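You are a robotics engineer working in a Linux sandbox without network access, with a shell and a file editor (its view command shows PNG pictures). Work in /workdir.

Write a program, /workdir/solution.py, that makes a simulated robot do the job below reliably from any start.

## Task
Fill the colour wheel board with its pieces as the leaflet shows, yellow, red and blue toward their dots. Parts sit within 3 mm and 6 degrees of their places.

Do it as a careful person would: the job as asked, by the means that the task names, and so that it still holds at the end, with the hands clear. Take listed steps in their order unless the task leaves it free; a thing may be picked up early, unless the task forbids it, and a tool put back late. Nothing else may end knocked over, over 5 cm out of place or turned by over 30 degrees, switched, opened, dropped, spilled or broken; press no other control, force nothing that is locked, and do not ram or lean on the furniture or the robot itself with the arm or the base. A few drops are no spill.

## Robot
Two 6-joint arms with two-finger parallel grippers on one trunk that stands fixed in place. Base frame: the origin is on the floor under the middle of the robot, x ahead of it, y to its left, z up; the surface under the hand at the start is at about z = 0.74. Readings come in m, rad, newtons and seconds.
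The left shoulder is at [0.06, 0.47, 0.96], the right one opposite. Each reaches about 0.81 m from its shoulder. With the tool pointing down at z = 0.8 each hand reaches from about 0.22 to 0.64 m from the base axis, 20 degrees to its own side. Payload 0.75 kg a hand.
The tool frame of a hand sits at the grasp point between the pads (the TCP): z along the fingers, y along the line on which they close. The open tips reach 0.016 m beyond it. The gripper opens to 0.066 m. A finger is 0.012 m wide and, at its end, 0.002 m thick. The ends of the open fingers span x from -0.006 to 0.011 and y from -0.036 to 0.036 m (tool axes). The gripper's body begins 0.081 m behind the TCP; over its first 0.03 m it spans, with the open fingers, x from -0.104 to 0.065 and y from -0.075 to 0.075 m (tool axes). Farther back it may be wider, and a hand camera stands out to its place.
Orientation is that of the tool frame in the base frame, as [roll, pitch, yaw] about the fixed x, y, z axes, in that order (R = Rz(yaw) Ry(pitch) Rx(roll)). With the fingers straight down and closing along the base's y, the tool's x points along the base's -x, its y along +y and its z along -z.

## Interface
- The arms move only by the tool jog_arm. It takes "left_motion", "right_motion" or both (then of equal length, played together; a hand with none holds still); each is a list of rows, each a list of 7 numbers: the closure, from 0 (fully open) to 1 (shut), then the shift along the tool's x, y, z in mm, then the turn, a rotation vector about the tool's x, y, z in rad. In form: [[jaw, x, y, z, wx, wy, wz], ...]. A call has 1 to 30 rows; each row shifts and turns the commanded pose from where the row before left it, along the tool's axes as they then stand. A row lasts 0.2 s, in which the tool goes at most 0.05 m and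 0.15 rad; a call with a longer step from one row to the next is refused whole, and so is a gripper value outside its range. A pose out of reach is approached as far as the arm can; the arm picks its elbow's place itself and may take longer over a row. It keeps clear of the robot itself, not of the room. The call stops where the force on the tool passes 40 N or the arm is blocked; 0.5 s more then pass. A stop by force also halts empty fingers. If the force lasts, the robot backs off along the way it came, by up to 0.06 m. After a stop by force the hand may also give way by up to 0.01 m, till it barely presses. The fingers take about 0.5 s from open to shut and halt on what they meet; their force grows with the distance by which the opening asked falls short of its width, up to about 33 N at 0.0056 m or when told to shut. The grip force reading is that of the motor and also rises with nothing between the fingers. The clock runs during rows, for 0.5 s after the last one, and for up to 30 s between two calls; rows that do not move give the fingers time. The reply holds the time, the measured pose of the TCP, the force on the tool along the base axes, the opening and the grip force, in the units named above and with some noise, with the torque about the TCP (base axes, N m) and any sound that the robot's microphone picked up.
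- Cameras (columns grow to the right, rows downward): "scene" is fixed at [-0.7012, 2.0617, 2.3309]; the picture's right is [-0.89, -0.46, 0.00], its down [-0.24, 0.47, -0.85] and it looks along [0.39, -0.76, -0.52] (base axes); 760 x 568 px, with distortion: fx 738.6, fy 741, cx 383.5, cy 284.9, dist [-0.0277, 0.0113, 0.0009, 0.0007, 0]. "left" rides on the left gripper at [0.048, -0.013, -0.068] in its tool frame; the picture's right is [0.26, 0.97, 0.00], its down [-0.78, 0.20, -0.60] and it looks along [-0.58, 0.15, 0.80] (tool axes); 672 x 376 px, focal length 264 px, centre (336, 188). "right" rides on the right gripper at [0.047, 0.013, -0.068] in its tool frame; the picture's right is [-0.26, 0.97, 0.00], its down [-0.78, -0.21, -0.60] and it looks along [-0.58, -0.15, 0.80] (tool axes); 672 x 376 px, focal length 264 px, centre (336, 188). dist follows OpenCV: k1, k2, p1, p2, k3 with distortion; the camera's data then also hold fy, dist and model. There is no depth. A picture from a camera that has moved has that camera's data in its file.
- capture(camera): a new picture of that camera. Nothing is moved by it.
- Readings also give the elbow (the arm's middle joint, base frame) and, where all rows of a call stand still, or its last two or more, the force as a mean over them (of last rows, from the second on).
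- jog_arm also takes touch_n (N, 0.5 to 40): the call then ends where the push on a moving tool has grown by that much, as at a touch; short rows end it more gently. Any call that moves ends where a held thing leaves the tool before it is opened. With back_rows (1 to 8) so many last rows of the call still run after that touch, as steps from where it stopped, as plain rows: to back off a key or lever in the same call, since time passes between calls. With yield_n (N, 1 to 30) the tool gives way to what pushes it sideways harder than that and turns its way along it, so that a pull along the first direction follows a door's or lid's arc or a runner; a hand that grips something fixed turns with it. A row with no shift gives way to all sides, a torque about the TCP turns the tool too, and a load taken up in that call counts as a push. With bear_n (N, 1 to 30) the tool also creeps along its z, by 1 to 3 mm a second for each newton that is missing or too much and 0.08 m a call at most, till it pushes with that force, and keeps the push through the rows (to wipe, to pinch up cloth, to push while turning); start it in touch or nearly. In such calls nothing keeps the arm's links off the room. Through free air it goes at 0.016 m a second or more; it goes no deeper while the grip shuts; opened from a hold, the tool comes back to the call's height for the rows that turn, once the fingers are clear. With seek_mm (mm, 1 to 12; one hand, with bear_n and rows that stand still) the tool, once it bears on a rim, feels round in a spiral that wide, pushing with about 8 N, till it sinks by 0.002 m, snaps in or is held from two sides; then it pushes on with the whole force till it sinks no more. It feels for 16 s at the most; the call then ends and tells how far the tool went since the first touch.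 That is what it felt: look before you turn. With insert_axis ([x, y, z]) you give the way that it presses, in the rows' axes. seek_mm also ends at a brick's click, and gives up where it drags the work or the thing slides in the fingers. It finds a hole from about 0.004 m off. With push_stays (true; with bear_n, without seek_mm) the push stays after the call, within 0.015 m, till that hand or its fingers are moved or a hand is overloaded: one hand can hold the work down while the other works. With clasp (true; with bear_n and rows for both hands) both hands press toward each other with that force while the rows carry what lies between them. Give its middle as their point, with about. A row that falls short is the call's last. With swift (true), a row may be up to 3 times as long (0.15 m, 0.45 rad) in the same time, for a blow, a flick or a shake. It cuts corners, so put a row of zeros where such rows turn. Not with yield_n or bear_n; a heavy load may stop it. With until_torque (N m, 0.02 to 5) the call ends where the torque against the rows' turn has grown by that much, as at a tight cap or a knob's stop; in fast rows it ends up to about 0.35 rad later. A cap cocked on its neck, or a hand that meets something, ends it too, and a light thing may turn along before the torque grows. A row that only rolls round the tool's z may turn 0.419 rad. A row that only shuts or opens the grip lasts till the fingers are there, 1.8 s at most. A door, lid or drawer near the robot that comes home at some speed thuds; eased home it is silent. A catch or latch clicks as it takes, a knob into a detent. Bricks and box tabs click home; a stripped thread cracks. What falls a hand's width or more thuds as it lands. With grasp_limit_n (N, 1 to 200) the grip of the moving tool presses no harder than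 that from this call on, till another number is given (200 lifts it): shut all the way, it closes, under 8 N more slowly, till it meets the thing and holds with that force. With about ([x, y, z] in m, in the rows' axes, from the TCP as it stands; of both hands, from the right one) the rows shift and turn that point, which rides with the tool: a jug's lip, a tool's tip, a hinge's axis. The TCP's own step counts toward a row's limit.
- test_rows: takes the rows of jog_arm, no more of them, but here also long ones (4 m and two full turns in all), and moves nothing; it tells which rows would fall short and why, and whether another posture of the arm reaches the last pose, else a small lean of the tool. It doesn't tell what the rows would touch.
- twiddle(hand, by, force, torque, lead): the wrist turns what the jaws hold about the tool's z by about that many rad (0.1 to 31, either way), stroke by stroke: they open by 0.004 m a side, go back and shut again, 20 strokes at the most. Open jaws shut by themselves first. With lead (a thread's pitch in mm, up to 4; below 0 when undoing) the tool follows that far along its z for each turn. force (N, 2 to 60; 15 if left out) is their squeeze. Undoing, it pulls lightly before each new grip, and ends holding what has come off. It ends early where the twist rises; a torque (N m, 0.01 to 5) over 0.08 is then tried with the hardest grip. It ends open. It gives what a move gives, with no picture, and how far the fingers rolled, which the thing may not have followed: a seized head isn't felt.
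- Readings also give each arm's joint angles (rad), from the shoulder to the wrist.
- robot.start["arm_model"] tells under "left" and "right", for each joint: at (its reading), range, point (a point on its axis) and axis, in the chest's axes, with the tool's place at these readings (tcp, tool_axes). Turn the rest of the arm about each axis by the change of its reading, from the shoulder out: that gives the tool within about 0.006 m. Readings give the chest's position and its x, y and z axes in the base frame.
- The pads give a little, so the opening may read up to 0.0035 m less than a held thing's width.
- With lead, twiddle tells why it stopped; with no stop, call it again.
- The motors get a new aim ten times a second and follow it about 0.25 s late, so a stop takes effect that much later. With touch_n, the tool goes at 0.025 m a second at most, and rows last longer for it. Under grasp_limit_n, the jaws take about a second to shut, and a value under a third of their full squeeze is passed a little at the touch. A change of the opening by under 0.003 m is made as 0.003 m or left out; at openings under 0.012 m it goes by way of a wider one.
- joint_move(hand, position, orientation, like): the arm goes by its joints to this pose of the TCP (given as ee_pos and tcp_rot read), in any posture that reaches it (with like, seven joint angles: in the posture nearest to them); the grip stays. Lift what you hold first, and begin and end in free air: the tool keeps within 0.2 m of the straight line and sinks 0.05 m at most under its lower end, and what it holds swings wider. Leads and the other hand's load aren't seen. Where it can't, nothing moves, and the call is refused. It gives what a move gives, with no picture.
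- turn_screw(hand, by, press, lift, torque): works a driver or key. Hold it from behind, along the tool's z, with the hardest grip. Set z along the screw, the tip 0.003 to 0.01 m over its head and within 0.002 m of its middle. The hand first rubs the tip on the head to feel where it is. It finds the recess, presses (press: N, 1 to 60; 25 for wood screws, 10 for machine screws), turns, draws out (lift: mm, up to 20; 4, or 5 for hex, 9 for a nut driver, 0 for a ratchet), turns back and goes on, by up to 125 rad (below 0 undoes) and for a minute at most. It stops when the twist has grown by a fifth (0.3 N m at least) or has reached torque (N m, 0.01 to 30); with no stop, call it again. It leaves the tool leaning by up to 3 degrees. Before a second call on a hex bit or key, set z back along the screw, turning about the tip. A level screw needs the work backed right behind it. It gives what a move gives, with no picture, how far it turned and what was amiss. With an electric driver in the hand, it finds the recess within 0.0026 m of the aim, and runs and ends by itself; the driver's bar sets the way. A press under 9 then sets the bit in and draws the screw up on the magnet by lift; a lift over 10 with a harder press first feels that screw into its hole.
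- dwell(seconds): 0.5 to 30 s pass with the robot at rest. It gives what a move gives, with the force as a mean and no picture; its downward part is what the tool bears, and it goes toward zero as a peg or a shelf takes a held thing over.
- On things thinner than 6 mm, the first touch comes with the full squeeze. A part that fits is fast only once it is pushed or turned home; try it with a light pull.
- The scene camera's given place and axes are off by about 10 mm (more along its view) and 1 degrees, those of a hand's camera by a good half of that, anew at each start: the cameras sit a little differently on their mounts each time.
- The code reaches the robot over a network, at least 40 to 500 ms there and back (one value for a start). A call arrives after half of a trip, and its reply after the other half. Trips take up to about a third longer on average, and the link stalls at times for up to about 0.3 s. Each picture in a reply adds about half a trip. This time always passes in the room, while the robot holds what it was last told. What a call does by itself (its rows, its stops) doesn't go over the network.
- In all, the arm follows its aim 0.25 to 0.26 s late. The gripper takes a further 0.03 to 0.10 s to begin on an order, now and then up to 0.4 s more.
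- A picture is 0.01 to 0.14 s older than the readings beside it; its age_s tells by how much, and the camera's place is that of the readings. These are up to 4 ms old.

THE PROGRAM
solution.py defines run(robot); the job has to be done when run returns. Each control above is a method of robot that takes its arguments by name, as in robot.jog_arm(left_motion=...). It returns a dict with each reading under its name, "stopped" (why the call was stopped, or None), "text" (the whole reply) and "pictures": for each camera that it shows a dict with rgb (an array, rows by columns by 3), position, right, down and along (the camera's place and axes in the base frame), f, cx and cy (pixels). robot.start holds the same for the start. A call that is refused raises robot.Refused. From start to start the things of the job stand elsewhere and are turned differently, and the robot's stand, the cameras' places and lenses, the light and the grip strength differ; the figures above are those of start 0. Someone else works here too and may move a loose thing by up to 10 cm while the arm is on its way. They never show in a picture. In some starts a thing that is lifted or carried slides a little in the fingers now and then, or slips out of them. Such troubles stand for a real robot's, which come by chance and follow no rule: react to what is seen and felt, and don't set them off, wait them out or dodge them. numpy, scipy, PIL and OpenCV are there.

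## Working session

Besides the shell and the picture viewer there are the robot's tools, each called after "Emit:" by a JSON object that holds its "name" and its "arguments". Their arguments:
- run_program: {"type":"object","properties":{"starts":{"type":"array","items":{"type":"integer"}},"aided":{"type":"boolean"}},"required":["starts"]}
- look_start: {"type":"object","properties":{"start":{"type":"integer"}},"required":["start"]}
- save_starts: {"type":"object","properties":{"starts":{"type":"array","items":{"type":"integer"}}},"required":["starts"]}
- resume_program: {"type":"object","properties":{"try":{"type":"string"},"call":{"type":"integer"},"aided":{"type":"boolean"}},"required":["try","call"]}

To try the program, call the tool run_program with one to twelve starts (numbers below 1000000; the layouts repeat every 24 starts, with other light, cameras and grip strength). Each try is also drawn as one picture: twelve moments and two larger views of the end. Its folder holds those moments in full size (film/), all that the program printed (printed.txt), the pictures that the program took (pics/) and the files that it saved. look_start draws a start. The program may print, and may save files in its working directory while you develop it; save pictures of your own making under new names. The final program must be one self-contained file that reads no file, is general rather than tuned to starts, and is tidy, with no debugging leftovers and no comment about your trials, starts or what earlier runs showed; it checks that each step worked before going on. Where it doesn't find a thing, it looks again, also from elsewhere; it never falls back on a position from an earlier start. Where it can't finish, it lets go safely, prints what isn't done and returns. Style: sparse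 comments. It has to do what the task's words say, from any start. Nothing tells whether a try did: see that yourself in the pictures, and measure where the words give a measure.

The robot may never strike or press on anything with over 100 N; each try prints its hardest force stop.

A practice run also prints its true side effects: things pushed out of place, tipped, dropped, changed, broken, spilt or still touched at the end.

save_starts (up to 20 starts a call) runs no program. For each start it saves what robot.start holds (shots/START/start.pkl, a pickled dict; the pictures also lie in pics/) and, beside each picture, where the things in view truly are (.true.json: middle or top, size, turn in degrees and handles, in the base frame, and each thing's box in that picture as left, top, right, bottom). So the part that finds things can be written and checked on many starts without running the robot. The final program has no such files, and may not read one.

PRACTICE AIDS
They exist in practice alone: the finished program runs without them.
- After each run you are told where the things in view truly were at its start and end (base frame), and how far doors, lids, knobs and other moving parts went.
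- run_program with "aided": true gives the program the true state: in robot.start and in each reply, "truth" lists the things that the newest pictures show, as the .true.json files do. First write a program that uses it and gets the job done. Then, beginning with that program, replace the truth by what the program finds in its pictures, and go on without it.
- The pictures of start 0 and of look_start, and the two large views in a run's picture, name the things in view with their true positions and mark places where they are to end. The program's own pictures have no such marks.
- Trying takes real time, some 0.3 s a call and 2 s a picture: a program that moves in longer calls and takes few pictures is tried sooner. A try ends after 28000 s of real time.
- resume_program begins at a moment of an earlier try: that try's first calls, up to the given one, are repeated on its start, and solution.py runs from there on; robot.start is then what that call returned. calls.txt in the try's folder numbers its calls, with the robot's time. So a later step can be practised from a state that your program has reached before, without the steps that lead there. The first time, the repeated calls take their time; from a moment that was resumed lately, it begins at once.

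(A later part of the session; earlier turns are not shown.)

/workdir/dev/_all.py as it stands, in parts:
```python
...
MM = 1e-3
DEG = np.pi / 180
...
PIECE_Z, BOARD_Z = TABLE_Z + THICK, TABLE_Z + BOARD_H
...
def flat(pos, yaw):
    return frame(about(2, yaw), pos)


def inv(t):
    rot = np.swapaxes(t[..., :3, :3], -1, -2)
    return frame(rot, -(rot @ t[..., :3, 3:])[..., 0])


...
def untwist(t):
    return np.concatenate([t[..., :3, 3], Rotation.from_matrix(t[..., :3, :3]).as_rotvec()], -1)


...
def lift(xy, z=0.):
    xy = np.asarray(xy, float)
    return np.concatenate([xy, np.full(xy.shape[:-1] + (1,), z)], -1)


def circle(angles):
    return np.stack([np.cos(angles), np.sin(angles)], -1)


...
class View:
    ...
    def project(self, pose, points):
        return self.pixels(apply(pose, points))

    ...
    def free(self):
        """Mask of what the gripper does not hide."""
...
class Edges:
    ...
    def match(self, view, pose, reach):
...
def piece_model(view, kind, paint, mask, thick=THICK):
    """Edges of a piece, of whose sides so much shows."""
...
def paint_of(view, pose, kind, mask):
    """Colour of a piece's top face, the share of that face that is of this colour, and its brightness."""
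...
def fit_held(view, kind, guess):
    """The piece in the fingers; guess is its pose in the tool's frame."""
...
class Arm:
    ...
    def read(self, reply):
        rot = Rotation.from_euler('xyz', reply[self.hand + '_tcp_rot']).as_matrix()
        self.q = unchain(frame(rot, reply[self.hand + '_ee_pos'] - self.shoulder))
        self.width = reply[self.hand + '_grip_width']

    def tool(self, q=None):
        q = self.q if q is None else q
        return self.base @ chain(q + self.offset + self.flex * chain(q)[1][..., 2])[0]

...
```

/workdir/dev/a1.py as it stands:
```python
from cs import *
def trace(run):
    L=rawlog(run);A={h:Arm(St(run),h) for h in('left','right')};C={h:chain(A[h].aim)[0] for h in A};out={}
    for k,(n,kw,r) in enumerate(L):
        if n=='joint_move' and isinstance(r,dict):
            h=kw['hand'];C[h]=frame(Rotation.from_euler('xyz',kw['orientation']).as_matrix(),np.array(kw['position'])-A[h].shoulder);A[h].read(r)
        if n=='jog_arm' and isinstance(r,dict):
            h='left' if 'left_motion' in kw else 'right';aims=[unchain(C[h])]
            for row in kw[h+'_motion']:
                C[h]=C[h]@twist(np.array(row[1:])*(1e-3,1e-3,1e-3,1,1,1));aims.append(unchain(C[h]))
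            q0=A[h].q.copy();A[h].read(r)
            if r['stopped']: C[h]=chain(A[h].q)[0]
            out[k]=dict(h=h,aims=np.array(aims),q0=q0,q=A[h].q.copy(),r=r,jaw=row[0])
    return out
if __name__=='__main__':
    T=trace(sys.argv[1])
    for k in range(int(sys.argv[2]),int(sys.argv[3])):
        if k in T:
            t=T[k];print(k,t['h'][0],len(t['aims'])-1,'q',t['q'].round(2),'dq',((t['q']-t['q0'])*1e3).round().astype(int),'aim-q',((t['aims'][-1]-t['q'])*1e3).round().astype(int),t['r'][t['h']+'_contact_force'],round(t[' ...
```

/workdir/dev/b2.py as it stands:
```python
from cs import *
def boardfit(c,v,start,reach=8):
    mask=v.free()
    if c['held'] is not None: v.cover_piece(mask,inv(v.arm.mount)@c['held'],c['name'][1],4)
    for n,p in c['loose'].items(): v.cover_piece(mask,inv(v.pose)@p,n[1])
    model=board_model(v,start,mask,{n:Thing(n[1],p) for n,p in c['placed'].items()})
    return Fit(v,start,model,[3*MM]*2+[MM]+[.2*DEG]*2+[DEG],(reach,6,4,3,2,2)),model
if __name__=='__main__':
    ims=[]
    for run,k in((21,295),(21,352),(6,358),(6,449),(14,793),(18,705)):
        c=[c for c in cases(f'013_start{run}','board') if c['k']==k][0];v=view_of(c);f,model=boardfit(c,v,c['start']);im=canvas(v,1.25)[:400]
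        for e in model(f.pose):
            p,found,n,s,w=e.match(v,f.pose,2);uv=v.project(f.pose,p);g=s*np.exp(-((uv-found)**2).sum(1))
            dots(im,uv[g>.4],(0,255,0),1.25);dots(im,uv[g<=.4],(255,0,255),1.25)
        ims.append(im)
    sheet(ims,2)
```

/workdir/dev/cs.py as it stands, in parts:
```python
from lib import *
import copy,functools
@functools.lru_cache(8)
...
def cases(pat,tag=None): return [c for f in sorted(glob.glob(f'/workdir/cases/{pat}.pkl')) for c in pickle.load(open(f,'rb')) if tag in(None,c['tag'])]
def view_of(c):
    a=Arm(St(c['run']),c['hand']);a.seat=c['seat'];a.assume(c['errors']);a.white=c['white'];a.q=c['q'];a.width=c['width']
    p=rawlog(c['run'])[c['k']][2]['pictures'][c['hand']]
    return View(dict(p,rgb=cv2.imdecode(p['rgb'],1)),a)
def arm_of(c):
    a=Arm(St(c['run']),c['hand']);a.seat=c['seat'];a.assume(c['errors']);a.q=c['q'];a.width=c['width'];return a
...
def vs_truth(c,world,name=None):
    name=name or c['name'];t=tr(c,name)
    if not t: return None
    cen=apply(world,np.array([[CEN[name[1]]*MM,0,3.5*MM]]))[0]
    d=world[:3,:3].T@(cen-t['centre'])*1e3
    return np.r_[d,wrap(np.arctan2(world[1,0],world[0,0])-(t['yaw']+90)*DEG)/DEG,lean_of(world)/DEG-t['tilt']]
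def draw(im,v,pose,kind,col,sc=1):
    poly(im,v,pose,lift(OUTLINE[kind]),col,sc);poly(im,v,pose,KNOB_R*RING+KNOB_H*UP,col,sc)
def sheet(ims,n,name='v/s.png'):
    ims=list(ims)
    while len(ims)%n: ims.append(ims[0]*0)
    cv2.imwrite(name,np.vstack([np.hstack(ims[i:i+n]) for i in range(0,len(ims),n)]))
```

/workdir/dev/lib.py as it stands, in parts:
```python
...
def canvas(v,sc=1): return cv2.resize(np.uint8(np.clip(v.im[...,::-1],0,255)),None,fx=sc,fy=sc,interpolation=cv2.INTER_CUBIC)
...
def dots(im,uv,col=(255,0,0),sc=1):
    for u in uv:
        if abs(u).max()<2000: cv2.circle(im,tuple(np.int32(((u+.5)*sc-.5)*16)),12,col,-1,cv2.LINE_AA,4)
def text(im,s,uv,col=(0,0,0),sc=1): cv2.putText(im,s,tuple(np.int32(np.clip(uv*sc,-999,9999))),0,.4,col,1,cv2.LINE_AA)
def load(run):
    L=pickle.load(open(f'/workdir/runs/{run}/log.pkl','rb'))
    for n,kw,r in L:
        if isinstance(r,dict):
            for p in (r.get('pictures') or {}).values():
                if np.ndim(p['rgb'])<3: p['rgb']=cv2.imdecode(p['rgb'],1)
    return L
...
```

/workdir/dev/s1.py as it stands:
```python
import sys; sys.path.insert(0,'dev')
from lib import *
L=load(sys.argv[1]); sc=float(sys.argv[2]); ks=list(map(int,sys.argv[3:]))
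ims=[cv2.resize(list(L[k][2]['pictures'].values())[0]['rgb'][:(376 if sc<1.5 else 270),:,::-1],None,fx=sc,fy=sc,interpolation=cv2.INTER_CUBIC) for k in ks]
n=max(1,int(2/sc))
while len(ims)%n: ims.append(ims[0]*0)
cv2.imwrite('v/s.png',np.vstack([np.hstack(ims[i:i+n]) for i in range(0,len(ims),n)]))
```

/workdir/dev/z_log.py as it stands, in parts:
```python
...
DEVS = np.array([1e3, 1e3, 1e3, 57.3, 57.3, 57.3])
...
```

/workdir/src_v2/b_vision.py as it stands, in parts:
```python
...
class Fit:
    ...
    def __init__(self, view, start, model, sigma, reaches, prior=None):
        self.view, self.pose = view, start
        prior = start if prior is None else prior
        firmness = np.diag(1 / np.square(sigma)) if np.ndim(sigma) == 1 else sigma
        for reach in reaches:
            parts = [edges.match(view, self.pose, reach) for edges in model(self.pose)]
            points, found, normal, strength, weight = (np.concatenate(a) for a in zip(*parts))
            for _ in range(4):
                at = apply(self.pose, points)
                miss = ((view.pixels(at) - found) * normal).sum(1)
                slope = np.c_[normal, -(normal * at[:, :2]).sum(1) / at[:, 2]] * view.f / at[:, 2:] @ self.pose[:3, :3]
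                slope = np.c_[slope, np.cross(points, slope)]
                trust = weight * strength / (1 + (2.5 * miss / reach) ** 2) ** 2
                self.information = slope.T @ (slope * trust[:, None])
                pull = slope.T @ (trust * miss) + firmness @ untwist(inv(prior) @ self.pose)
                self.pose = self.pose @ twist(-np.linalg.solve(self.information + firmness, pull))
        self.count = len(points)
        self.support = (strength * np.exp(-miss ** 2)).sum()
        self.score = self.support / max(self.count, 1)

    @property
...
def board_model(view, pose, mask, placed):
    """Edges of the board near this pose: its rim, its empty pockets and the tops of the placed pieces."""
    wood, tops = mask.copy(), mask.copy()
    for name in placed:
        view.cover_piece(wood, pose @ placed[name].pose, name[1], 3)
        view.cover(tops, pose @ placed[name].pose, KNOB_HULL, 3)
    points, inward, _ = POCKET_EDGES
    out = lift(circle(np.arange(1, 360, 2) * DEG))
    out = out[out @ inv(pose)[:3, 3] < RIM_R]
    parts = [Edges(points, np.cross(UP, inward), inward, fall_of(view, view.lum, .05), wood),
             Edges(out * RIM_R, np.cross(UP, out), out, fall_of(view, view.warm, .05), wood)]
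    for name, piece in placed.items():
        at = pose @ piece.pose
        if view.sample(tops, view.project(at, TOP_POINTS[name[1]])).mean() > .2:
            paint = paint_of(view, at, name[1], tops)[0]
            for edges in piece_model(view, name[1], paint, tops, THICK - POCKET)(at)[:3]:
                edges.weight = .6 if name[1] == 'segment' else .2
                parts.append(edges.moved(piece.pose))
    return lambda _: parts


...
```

View /workdir/v/s.png

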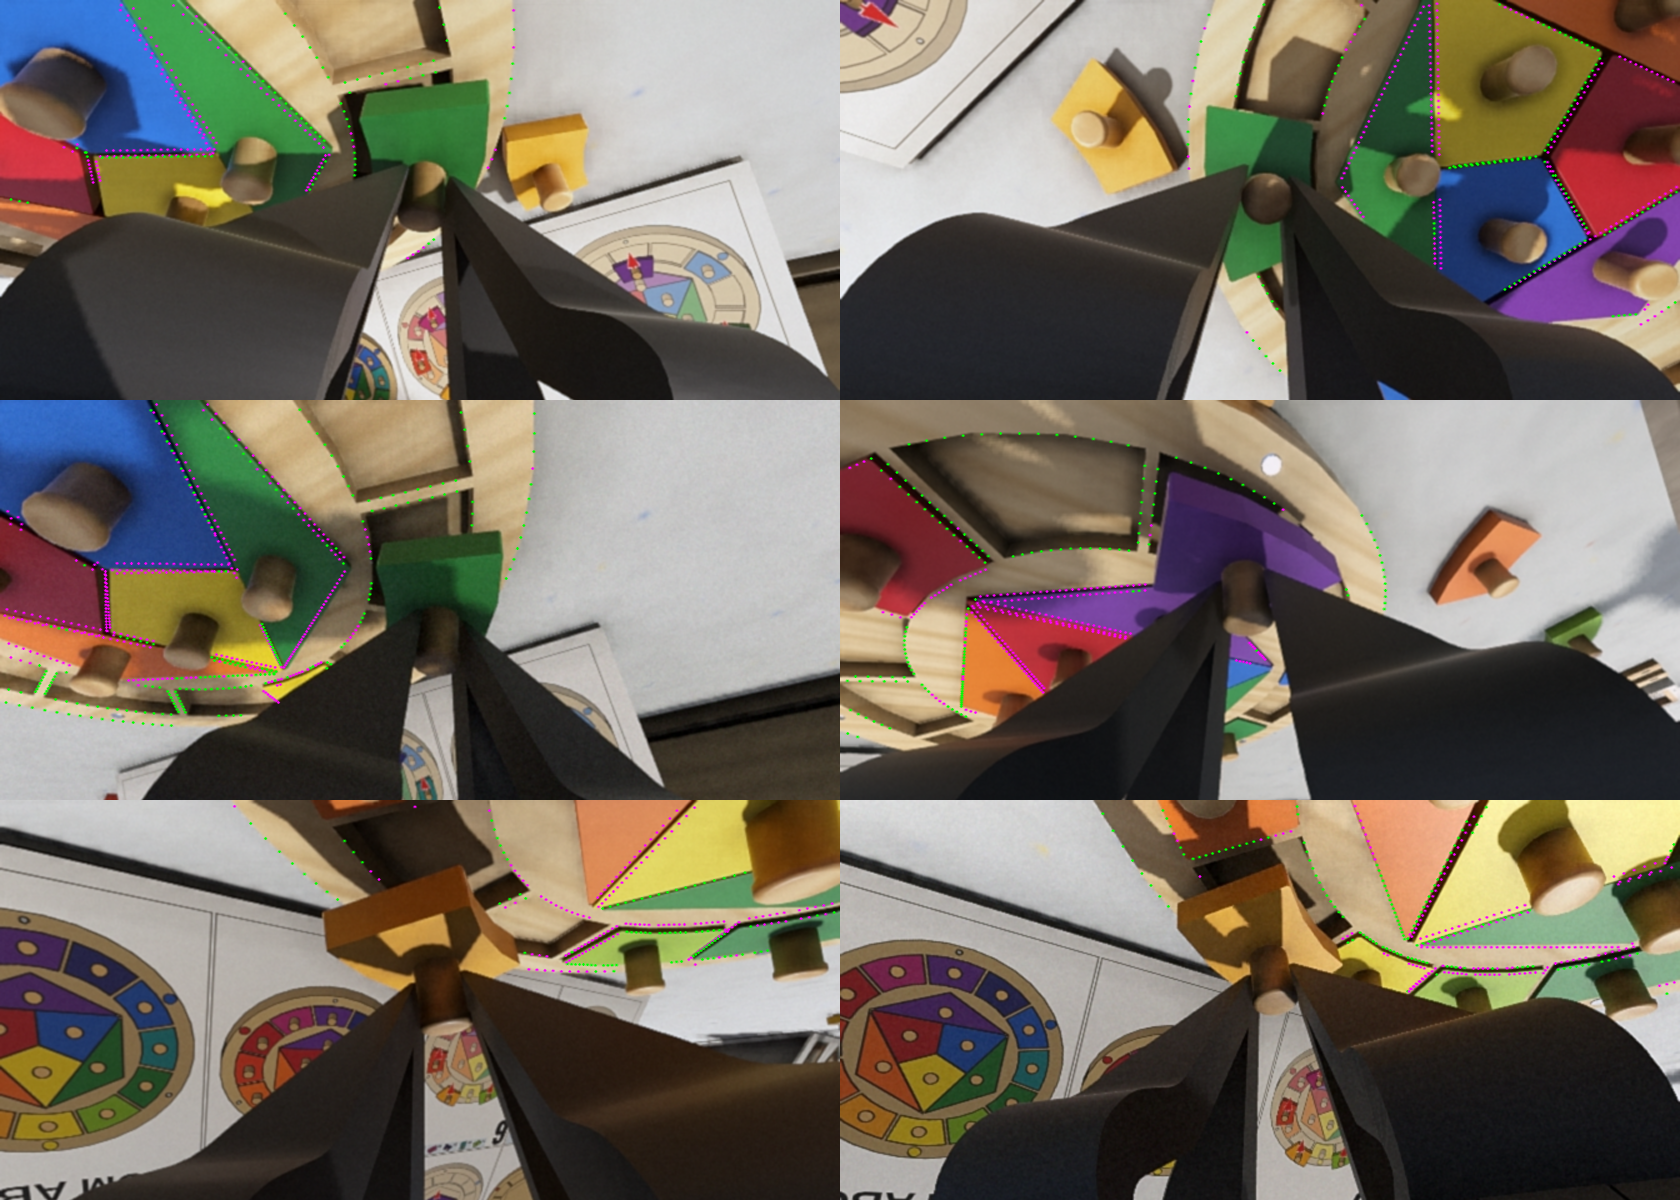

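```bash
cd /workdir && python - <<'E'
s=open('src/b_vision.py').read()
s=s.replace('''        self.support = (strength * np.exp(-miss ** 2)).sum()
        self.score = self.support / max(self.count, 1)
''','''        self.support = (weight * strength * np.exp(-miss ** 2)).sum()
        self.score = self.support / max(weight.sum(), 1)
''')
s=s.replace("edges.weight = .6 if name[1] == 'segment' else .2","edges.weight = .6 if name[1] == 'segment' else .1")
open('src/b_vision.py','w').write(s)
E
cat > dev/b3.py <<'E'
from b2 import *
BY={'21':(545,0),'6':(545,50),'0':(445,-100),'5':(495,50),'18':(495,0),'14':(545,0)}
rng=np.random.default_rng(0);R=[];W=[]
for n in sys.argv[1:]:
    for c in cases(f'013_start{n}','board')[::2]:
        if c['score']<.25 and c['name'] is None: continue
        v=view_of(c);f,_=boardfit(c,v,c['start'])
        e=untwist(inv(flat(lift(np.array(BY[n])*MM,BOARD_Z),0))@f.world)*DEVS
        R.append((f.score,f.support,c['k'],*e))
        if f.score<.45 or f.support<50: print(n,c['k'],c['name'],round(c['score'],2),round(f.score,2),round(f.support),e.round(1))
        d=flat(lift(circle(rng.uniform(0,7))*rng.choice([5,10,20,40,80])*MM),rng.normal()*4*DEG)
        g,_=boardfit(c,v,c['start']@d);o=(inv(f.pose)@g.pose)
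        if norm(o[:2,3])>2*MM: W.append((g.score,g.support,norm(o[:2,3])*1e3))
R=np.array(R);W=np.array(W)
print('right',len(R),np.percentile(R[:,0],[0,2,10,50]),np.percentile(R[:,1],[0,2,10,50]),R[:,3:].std(0))
print('wrong',len(W),np.percentile(W[:,0],[50,90,98,100]),W[np.argsort(-W[:,0])[:5]].round(2).tolist())
E
export OMP_NUM_THREADS=1; python dev/b3.py 21 6 0 & python dev/b3.py 14 18 5; wait
```

```text
14 307 ('yellow', 'kite') 0.08 0.06 12 [-3.4  4.8  1.3 -0.1 -0.   0.4]
14 582 ('orange', 'segment') 0.28 0.41 141 [-5.4  5.8 -0.5 -0.   0.  20.6]
14 586 ('orange', 'segment') 0.43 0.51 42 [-4.7  6.4 -0.3  0.1 -0.1  0.6]
14 741 ('amber', 'segment') 0.38 0.39 56 [-5.6  4.6  0.3  0.1 -0.1  1.9]
14 759 ('amber', 'segment') 0.47 0.41 59 [-4.4  5.5 -0.2 -0.1 -0.1  1.3]
14 810 ('amber', 'segment') 0.61 0.14 42 [ 4.6  1.2  0.3  0.1  0.  -5.5]
14 810 ('amber', 'segment') 0.13 0.15 44 [ 4.9  1.   0.3  0.1 -0.  24.4]
18 533 ('orange', 'segment') 0.51 0.64 47 [ 3.3 -0.2  0.2  0.  -0.1 -0.3]
18 597 ('turquoise', 'segment') 0.52 0.55 44 [ 2.4 -0.1  0.5 -0.2  0.2 -0. ]
18 665 ('vermilion', 'segment') 0.59 0.57 37 [ 3.1 -0.9  0.9  0.1 -0.1 -0.4]
5 295 ('yellow', 'segment') 0.73 0.84 28 [-0.5 -2.   0.2  0.  -0.   0.1]
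5 316 ('yellow', 'segment') 0.67 0.82 28 [-0.  -1.9 -0.2 -0.   0.  -0. ]
5 357 ('green', 'segment') 0.59 0.66 42 [-0.6 -2.6 -0.3 -0.1 -0.1  0.1]
5 610 ('orange', 'segment') 0.55 0.53 30 [-1.6 -1.4  0.7  0.1 -0.1  0.4]
right 135 [0.06 0.31 0.5  0.66] [ 11.94  29.45  60.4  147.78] [3.37 3.81 0.53 0.11 0.12 5.85]
wrong 97 [0.08 0.19 0.37 0.44] [[0.44, 60.44, 2.76], [0.38, 84.66, 2.22], [0.37, 118.97, 2.05], [0.26, 29.19, 6.82], [0.26, 10.19, 17.9]]
21 312 ('green', 'segment') 0.27 0.42 166 [ -0.6   0.4   0.2  -0.1  -0.  -14.7]
21 312 ('green', 'segment') 0.25 0.41 161 [-0.6  0.3  0.2 -0.1  0.  15.3]
21 332 ('green', 'segment') 0.25 0.4 157 [ -0.6   0.2  -0.1   0.   -0.  -21.8]
21 332 ('green', 'segment') 0.34 0.45 172 [-0.7  0.3 -0.1 -0.1  0.  -8.7]
21 332 ('green', 'segment') 0.69 0.41 161 [-0.7  0.2 -0.1 -0.   0.   7.9]
21 332 ('green', 'segment') 0.24 0.4 155 [-0.7  0.2 -0.1 -0.1  0.  20.5]
21 369 ('green', 'segment') 0.26 0.43 167 [ -0.7   0.6   0.4  -0.1  -0.  -14.7]
21 369 ('green', 'segment') 0.26 0.41 160 [-0.7  0.5  0.4 -0.   0.  13.1]
21 389 ('green', 'segment') 0.25 0.4 155 [ -0.9   0.1   0.1  -0.   -0.  -21.9]
21 389 ('green', 'segment') 0.34 0.44 167 [ -1.    0.1   0.1  -0.1  -0.  -10.8]
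21 389 ('green', 'segment') 0.68 0.41 159 [-1.   0.1  0.1 -0.1  0.   7.6]
21 389 ('green', 'segment') 0.24 0.41 158 [-1.   0.1  0.1 -0.1  0.  18.9]
21 453 ('violet', 'segment') 0.4 0.51 49 [ 0.6  0.6  0.6  0.1  0.  -0.1]
21 486 ('violet', 'segment') 0.61 0.85 44 [-1.   0.3  0.8 -0.  -0.   0. ]
21 576 ('orange', 'segment') 0.44 0.59 42 [-1.1  0.5 -0.2 -0.1 -0.   0.3]
21 780 ('vermilion', 'segment') 0.61 0.69 32 [ 0.   0.9 -0.  -0.   0.   0.2]
6 696 ('vermilion', 'segment') 0.47 0.59 42 [-0.9  1.6 -0.4 -0.  -0.   0.5]
6 739 ('amber', 'segment') 0.15 0.18 57 [  8.5  -3.1  -0.7   0.    0.1 -23.8]
6 739 ('amber', 'segment') 0.1 0.14 43 [  7.3  -3.8  -0.5   0.    0.1 -14.8]
6 739 ('amber', 'segment') 0.14 0.16 50 [10.3 -6.7 -1.2  0.   0.  -6.9]
6 739 ('amber', 'segment') 0.21 0.2 61 [ 7.6 -2.9 -1.   0.   0.1  5.8]
6 739 ('amber', 'segment') 0.14 0.17 50 [ 6.6 -3.5 -0.3  0.1  0.1 15.3]
6 739 ('amber', 'segment') 0.13 0.15 49 [ 9.8 -5.8 -0.6  0.1  0.  23.2]
6 751 ('amber', 'segment') 0.4 0.45 114 [ 1.1  2.2  0.   0.  -0.1  1.3]
0 423 ('orange', 'segment') 0.1 0.11 35 [  2.5  -7.3   0.4   0.   -0.  -25.9]
0 423 ('orange', 'segment') 0.23 0.37 139 [ -5.4  -0.2   0.8  -0.    0.  -14.9]
0 423 ('orange', 'segment') 0.15 0.2 68 [-2.6 -2.6  0.3  0.1  0.  13.1]
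0 423 ('orange', 'segment') 0.1 0.14 45 [ 4.  -8.   0.2  0.   0.  23.9]
right 164 [0.11 0.15 0.41 0.65] [ 32.13  42.05  62.08 148.46] [3.05 1.48 0.55 0.11 0.12 9.01]
wrong 120 [0.08 0.17 0.43 0.57] [[0.57, 125.2, 2.43], [0.44, 70.97, 2.09], [0.43, 90.86, 3.76], [0.42, 173.69, 2.6], [0.42, 131.43, 9.1]]
```

```bash
cd /workdir && awk '$1>=298 && $1<=336' runs/013_start14/notes.txt | cut -c1-130; python dev/s1.py 013_start14 1 300 305 307 ; python dev/a1.py 013_start14 304 311
```

```text
298 board 0.62/563 [-0.1  0.3  0.6 -0.  -0.2  0.1]
298 seated 0.7544 [ 0.8 -0.6 -0.3] 0.8413 [ 1.1 -0.1 -0.8 -1.3  0.6 -0.3]
298 truth ([0.526, -0.032, 0.768], 150.0, 0)
298 plan ('yellow', 'kite') left [  4.1 -36.  320. ] False
300 pick 0.62/112 1 0.6188 -1.861 [-0.1  0.4  0.   0.   0.   0. ]
305 held 0.71/105 0.7096 [ 0.9 -0.8 -0.2 -0.5 -1.  -0.5] 11.5
307 held 0.73/106 0.7289 [-0.5  0.3  0.3  0.3  0.1  0.3] 11.5
307 board 0.08/278 [ 0.8 -1.6  0.8 -0.1  0.  -0.1]
308 SETBACK ('yellow', 'kite') the left arm was stopped: stopped in row 4 (left hand): the force on the tool passed its limit at 4
310 held 0.68/106 0.6796 [-0.2  0.2 -0.2  0.1 -0.1  0.2] 11.5
311 down [ 0.4  3.3 -0.9  0.4  1.3  0. ]
313 plan ('yellow', 'kite') left [  4.7 -36.  320. ] False
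315 pick 0.84/104 1 0.8404 -1.291 [-0.  -1.5  0.   0.   0.  -0.4]
322 held 0.78/103 0.7813 [ 0.6 -0.7 -0.4 -0.3 -0.5 -0. ] 11.5
324 held 0.73/104 0.7314 [-0.4  0.2 -0.1  0.3  0.3  0.3] 11.5
324 board 0.59/314 [ 1.6 -2.1  0.3 -0.   0.  -0.1]
326 held 0.59/104 0.591 [-0.6  0.5  0.3  0.2  0.4  0.1] 11.5
326 board 0.50/380 [-0.3  0.3 -0.  -0.   0.  -0. ]
327 above [-3.6  1.   8.6] [15.6  0.8 10.1 -0.2]
328 entry [-2.7 -1.3  6.1] [13.  -0.1 10.  -0.2]
329 entry [-4.1 -0.4 -1.7] [ 5.2 -0.5  9.9  0.1]
330 slid [-0.2  1.8  0.1] [6.4 0.  8.9 0.3]
331 level [ 0.5  1.4 -0.5] [-0.7  0.  -0.3 -0.4]
335 board 0.49/670 [-0.7  2.1 -0.   0.  -0.1 -0. ]
335 seated 0.5801 [-0.2  0.3  0. ] 0.5654 [ 2.6 -2.1  1.1  9.4  4.3  1.7]
335 truth ([0.581, 0.0, 0.768], -90.0, 0)
335 plan ('blue', 'segment') right [2.6 0.  0. ] True
304 l 7 q [-0.18  0.84  1.15 -0.63  0.77  1.23] dq [   0 -102  -25   81  113 -115] aim-q [ -5 -56  20  19 -13  -9] [8.1, -1.8, -5.3] 1.0
306 l 12 q [-0.72  1.13  0.47 -0.1   1.01 -0.  ] dq [ -545   288  -676   532   238 -1233] aim-q [ -6  -3  35  11 -26 -13] [-21.3, 19.1, 1.8] 1.0
308 l 10 q [-0.76  1.06  0.6  -0.01  1.01 -0.16] dq [ -40  -68  130   87   -3 -163] aim-q [-181 -455  361  248  253 -603] [-18.0, 17.9, -0.9] 1.0
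309 l 15 q [-0.73  0.78  1.44  0.8   0.69 -1.59] dq [   28  -279   846   819  -323 -1428] aim-q [-8  2  1 -7  9 -2] [-0.6, -0.2, 4.2] 1.0
```

View /workdir/v/s.png

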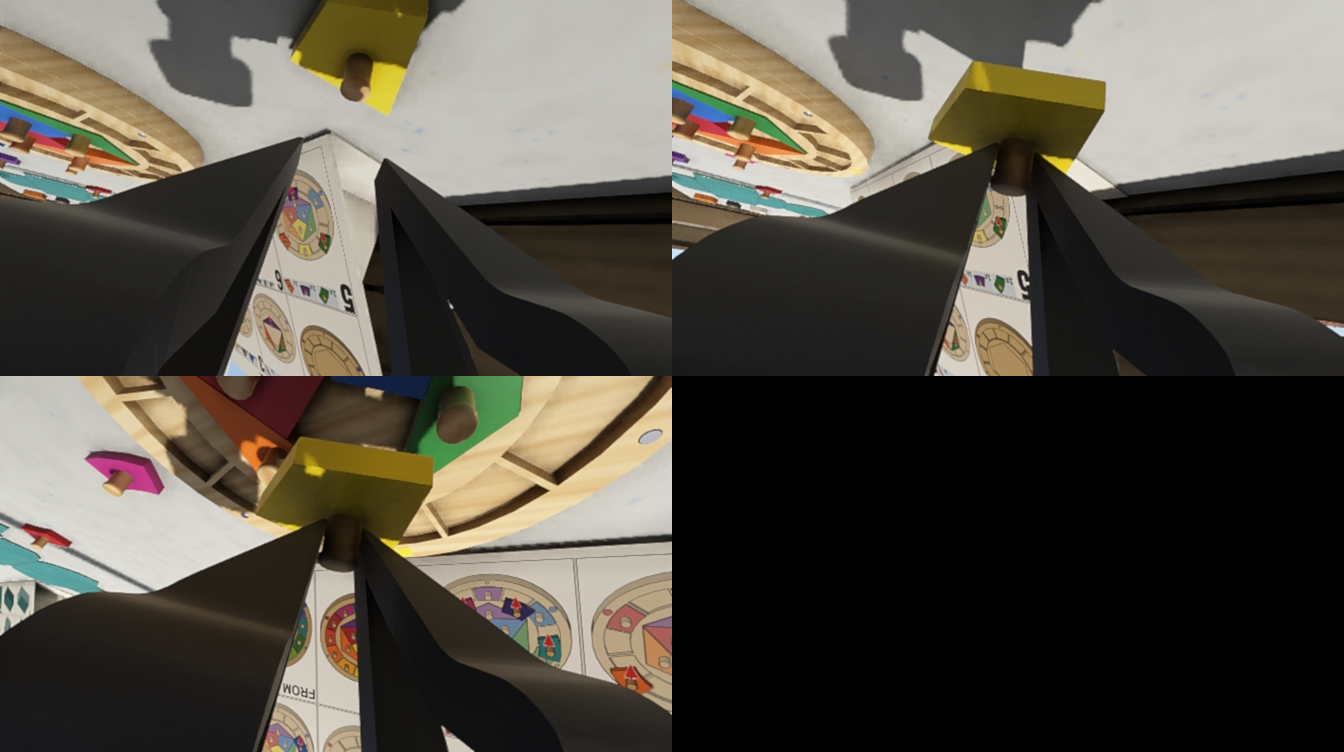

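```bash
cd /workdir && cat > dev/h3.py <<'E'
from cs import *
R=[]
for f in sorted(glob.glob('cases/013*.pkl')):
    prev=None
    for c in pickle.load(open(f,'rb')):
        if c['tag']!='held' or (c['run']=='013_start18' and 200<c['k']<235): continue
        a=arm_of(c);e=vs_truth(c,a.tool()@a.mount@c['pose'])
        if e is None: continue
        g=vs_truth(c,a.tool()@c['held'])
        R.append(np.r_[e,g,c['score']])
        if abs(e[2])>3 or abs(e[3])>2.5 or abs(e[4])>4: print(c['run'][9:],c['k'],c['name'],round(c['score'],2),'fit',e.round(1),'guess',g.round(1))
R=np.array(R);print(len(R),np.median(R,0),1.48*np.median(abs(R-np.median(R,0)),0))
E
python dev/h3.py
```

```text
0 95 ('violet', 'triangle') 0.33 fit [ 4.9 -1.9 -3.1  2.1  0.9] guess [ 5.2 -1.6 -2.3  0.1  0.7]
0 97 ('violet', 'triangle') 0.42 fit [ 4.4 -1.9 -2.4  2.5 -0.4] guess [ 4.5 -1.6 -1.9  2.1 -0.7]
0 600 ('magenta', 'segment') 0.71 fit [ 5.9 -3.  -3.5  0.2  0.4] guess [ 6.  -2.8 -2.7 -0.1  0.4]
0 602 ('magenta', 'segment') 0.58 fit [ 4.8 -2.5 -3.3 -0.  -0.3] guess [ 4.9 -2.7 -3.7  0.1 -0.3]
14 104 ('violet', 'triangle') 0.41 fit [-5.5  3.2 -7.   3.1 -3.3] guess [ 3.3 -4.8 -5.9 -0.5 -0.8]
14 106 ('violet', 'triangle') 0.34 fit [-5.1  3.7 -6.2  3.4 -6.7] guess [-5.1  3.7 -5.9  3.6 -6.9]
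14 108 ('violet', 'triangle') 0.41 fit [-4.3  3.7 -5.2  3.3 -6.2] guess [-4.8  4.1 -5.9  3.5 -6.3]
14 117 ('violet', 'triangle') 0.39 fit [-5.4  4.1 -6.3  2.5 -5.8] guess [-5.   3.7 -5.8  2.6 -6.1]
14 119 ('violet', 'triangle') 0.38 fit [-4.4  3.6 -5.8  2.5 -5.4] guess [-4.7  4.  -6.4  2.6 -5.4]
14 130 ('violet', 'triangle') 0.4 fit [-5.4  4.7 -6.2  1.8 -4.8] guess [-4.9  4.1 -5.7  1.7 -5.3]
14 132 ('violet', 'triangle') 0.42 fit [-4.4  3.3 -6.6  1.4 -4.4] guess [-4.7  3.7 -6.9  1.7 -4.5]
14 143 ('violet', 'triangle') 0.22 fit [-5.2  5.  -6.8  0.5 -4.1] guess [-5.2  5.  -7.1  1.  -4.3]
14 146 ('violet', 'triangle') 0.34 fit [ -4.3   3.3 -15.1   0.5  -2.5] guess [-4.8  4.7 -7.9  1.1 -4.6]
14 212 ('violet', 'triangle') 0.75 fit [ 5.9 -6.5 -3.   1.4  2.4] guess [ 5.8 -7.   1.4  0.6  0.9]
14 307 ('yellow', 'kite') 0.73 fit [-0.6  1.   6.6  1.  -1.5] guess [-0.1  0.7  6.3  0.6 -1.6]
14 380 ('red', 'segment') 0.8 fit [-0.4  5.4 -3.9  1.6  1.8] guess [-1.9  6.2 -0.8  0.6  0.1]
14 434 ('green', 'segment') 0.61 fit [ 2.8  7.9 -3.   0.9  1. ] guess [ 3.1  9.9 -3.1  1.7  1. ]
14 477 ('violet', 'segment') 0.35 fit [ 4.2 -9.4 -6.5  3.3 -0.1] guess [ 5.3 -5.8 -2.4  0.4 -0.6]
14 486 ('violet', 'segment') 0.3 fit [ 5.1 -7.9 -6.2 -0.1  0. ] guess [ 4.5 -9.4 -6.3  2.3  0.1]
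14 488 ('violet', 'segment') 0.25 fit [ 4.2 -9.5 -5.9  4.  -0.7] guess [ 5.  -8.3 -6.2  0.4 -0.7]
14 491 ('violet', 'segment') 0.38 fit [ 5.9 -4.2 -5.1  2.6  0.5] guess [ 5.6 -5.6 -5.7  3.4  0.5]
14 505 ('violet', 'segment') 0.49 fit [ 4.2 -8.1 -5.1  0.8 -0.7] guess [ 5.  -5.1 -1.1  0.6  0.6]
14 507 ('violet', 'segment') 0.22 fit [ 4.3 -6.5 -4.8  1.6 -1.5] guess [ 4.3 -7.4 -5.1  0.4 -1.4]
14 526 ('violet', 'segment') 0.38 fit [  0.6 -12.8 -10.8   5.5  -0.7] guess [ 5.2 -4.8 -1.9 -0.1 -1.3]
14 536 ('violet', 'segment') 0.36 fit [  3.4  -9.2 -11.6   1.2  -0.3] guess [  1.  -12.2 -10.9   5.7  -0.4]
14 538 ('violet', 'segment') 0.33 fit [  3.5 -10.  -11.1   1.6  -0.8] guess [  3.3 -10.2 -11.1   1.4  -0.9]
14 547 ('violet', 'segment') 0.5 fit [ 5.3 -7.7 -5.3  0.7 -1.8] guess [  3.8  -9.9 -11.5   1.7  -0.6]
14 549 ('violet', 'segment') 0.37 fit [ 4.6 -6.4 -4.9  1.6 -2.4] guess [ 4.6 -7.2 -4.8  0.7 -2.3]
14 661 ('indigo', 'segment') 0.58 fit [ 7.1  0.4 -3.2  1.8  1. ] guess [ 6.2  0.6 -7.   1.7  0.2]
18 192 ('blue', 'kite') 0.59 fit [ 4.4  2.1 -7.1 -5.8 31.4] guess [-0.8 -1.  -2.  -1.1 -4.5]
18 194 ('blue', 'kite') 0.47 fit [ 3.7  1.3 -6.6  0.3 11.7] guess [ 3.9  1.4 -6.6 -0.1 11.4]
18 443 ('green', 'segment') 0.74 fit [-2.5 -2.1 -5.6 -0.9  2.3] guess [-0.8 -1.6 -1.  -0.6 -0.2]
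18 446 ('green', 'segment') 0.48 fit [-1.3 -2.8 -4.8 -2.5  2.7] guess [-1.6 -2.9 -4.9 -1.   2.5]
18 448 ('green', 'segment') 0.71 fit [-1.3 -3.7 -4.8 -1.4  1.8] guess [-1.1 -3.6 -5.1 -2.4  2.3]
18 455 ('green', 'segment') 0.43 fit [-1.  -3.9 -4.3 -1.7  4.9] guess [-1.  -3.9 -4.6 -0.4  5.4]
18 464 ('green', 'segment') 0.52 fit [-0.2 -2.5 -3.  -0.2 -4.1] guess [-2.3 -3.3 -2.5 -1.6 -4.5]
18 593 ('turquoise', 'segment') 0.8 fit [-0.7 -1.7 -3.2 -0.7 -0.1] guess [-1.2 -2.5 -0.6  0.3  0.3]
21 328 ('green', 'segment') 0.72 fit [-1.1  2.1 -4.2  1.3  0.8] guess [-1.   2.4 -0.6  0.8 -0.5]
21 330 ('green', 'segment') 0.59 fit [ 0.4  1.  -3.3  1.3 -0.8] guess [ 0.3  0.9 -3.6  1.  -0.9]
21 334 ('green', 'segment') 0.58 fit [ 0.6  1.4 -3.1  1.  -0.9] guess [ 0.4  1.2 -3.3  1.6 -1. ]
21 348 ('green', 'segment') 0.74 fit [-1.1  1.2 -4.   1.4  1.2] guess [-0.9  1.2 -0.1  0.9 -0.7]
21 365 ('green', 'segment') 0.7 fit [-1.   2.1 -3.2  0.4  3. ] guess [-1.1  1.5 -1.   0.1 -0.5]
21 367 ('green', 'segment') 0.56 fit [-0.2  2.2 -2.9  2.5 -3.5] guess [-0.3  2.4 -2.7  0.4 -3.8]
21 371 ('green', 'segment') 0.55 fit [-0.2  1.3 -3.   2.9 -2.7] guess [-0.2  1.4 -3.2  2.6 -2.9]
21 385 ('green', 'segment') 0.72 fit [-1.2  1.6 -3.6  1.3  1.3] guess [-1.1  1.8  0.1  1.2 -0.8]
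21 387 ('green', 'segment') 0.63 fit [ 0.1  1.2 -3.1  1.6 -0.7] guess [-0.   1.1 -3.5  1.3 -0.8]
21 503 ('violet', 'segment') 0.69 fit [ 1.6 -2.1 -4.8  1.3  2.1] guess [ 1.3 -1.5 -4.   0.2 -3.2]
21 572 ('orange', 'segment') 0.84 fit [-1.  -0.5 -3.1  0.3  1.2] guess [-0.4 -0.6 -1.   0.5  0. ]
21 670 ('indigo', 'segment') 0.79 fit [-0.7  1.2 -3.6  0.4  1.4] guess [-1.5  1.4 -1.4  0.2 -0.5]
21 673 ('indigo', 'segment') 0.6 fit [ 2.1 -0.3 -3.6  0.2  1.1] guess [ 2.  -0.2 -3.3  0.4  1.1]
21 675 ('indigo', 'segment') 0.41 fit [ 1.2 -0.4 -3.2  1.9  1.3] guess [ 1.8 -0.2 -3.4  0.4  1.6]
21 695 ('magenta', 'segment') 0.69 fit [ 0.7 -0.7  3.2  0.5  7.5] guess [ 0.8 -0.5 -0.2  0.   0.7]
5 87 ('violet', 'triangle') 0.75 fit [ 4.3 -1.7  0.8  0.5  4.1] guess [ 4.8 -2.4 -0.1 -0.   0.8]
5 457 ('turquoise', 'segment') 0.71 fit [-0.7  0.8 -4.5 -1.6 -1.7] guess [ -3.6   0.7  -2.4   0.2 -26.9]
5 492 ('indigo', 'segment') 0.48 fit [-0.1  2.3 -4.2 -2.8 10.3] guess [ 0.3  2.7 -2.  -0.1  0.8]
5 494 ('indigo', 'segment') 0.43 fit [ 0.3  1.8 -3.6 -1.8  6.6] guess [ 0.4  1.9 -3.6 -1.9  6.7]
5 506 ('indigo', 'segment') 0.49 fit [ 0.4  2.  -5.1  0.4  2.9] guess [-0.8  1.5 -5.2  0.1  2.9]
5 508 ('indigo', 'segment') 0.47 fit [-0.1  1.3 -4.9  1.   2.9] guess [ 0.2  1.6 -5.6  0.1  3.1]
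6 483 ('violet', 'segment') 0.7 fit [ 2.4 -1.1 -4.2  0.   0.6] guess [ 1.5  0.5 -0.3  0.9 -0.7]
6 485 ('violet', 'segment') 0.5 fit [ 0.9 -2.4 -4.3  0.5  1.2] guess [ 1.1 -3.  -4.4 -0.1  1.1]
6 487 ('violet', 'segment') 0.45 fit [ 1.  -3.  -4.1  0.4  0.8] guess [ 0.7 -1.9 -3.3  0.7  0.8]
565 [-0.08  0.12 -1.17  0.09 -0.02 -0.13  0.12 -0.94  0.08 -0.09  0.7 ] [2.18 2.33 0.96 0.69 0.8  2.21 2.34 1.   0.65 0.79 0.11]
```

```bash
cd /workdir && cat > dev/h4.py <<'E'
from cs import *
ims=[]
for a in sys.argv[1:]:
    run,k=a.split('/');run=run if '_' in run else '013_start'+run
    c=[c for c in cases(run,'held') if c['k']==int(k)][0];v=view_of(c);kind=c['name'][1]
    s=fit_held(v,kind,c['held']) if 'old' not in os.environ else None
    pose=s.fit.pose if s else c['pose']
    im=canvas(v,2);im=np.uint8(255*(im/255.)**.7)
    draw(im,v,inv(v.arm.mount)@c['held'],kind,(255,255,255),2)
    model=piece_model(v,kind,paint_of(v,pose,kind,v.free())[0],v.free())
    for e in model(pose):
        p,found,n,st,w=e.match(v,pose,2);uv=v.project(pose,p);g=st*np.exp(-((uv-found)**2).sum(1))
        dots(im,uv[g>.4],(0,255,0),2);dots(im,uv[g<=.4],(0,0,255),2)
    x=int(v.project(pose,np.zeros((1,3)))[0,0]*2);im=im[40:460,x-220:x+220].copy()
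    text(im,f'{a} {s.score if s else 0:.2f} {np.round(paint_of(v,pose,kind,v.free())[0],2)} {paint_of(v,pose,kind,v.free())[2]:.0f}',np.array([3,12]),(0,255,255));ims.append(im)
sheet(ims,4)
E
sed -i 's/^import copy,functools/import copy,functools,os/' dev/cs.py; python dev/h4.py 14/104 14/477 14/526 18/192 21/328 18/443 5/492 5/457 0/95 6/483 21/695 14/191
```

```text
(no output)
```

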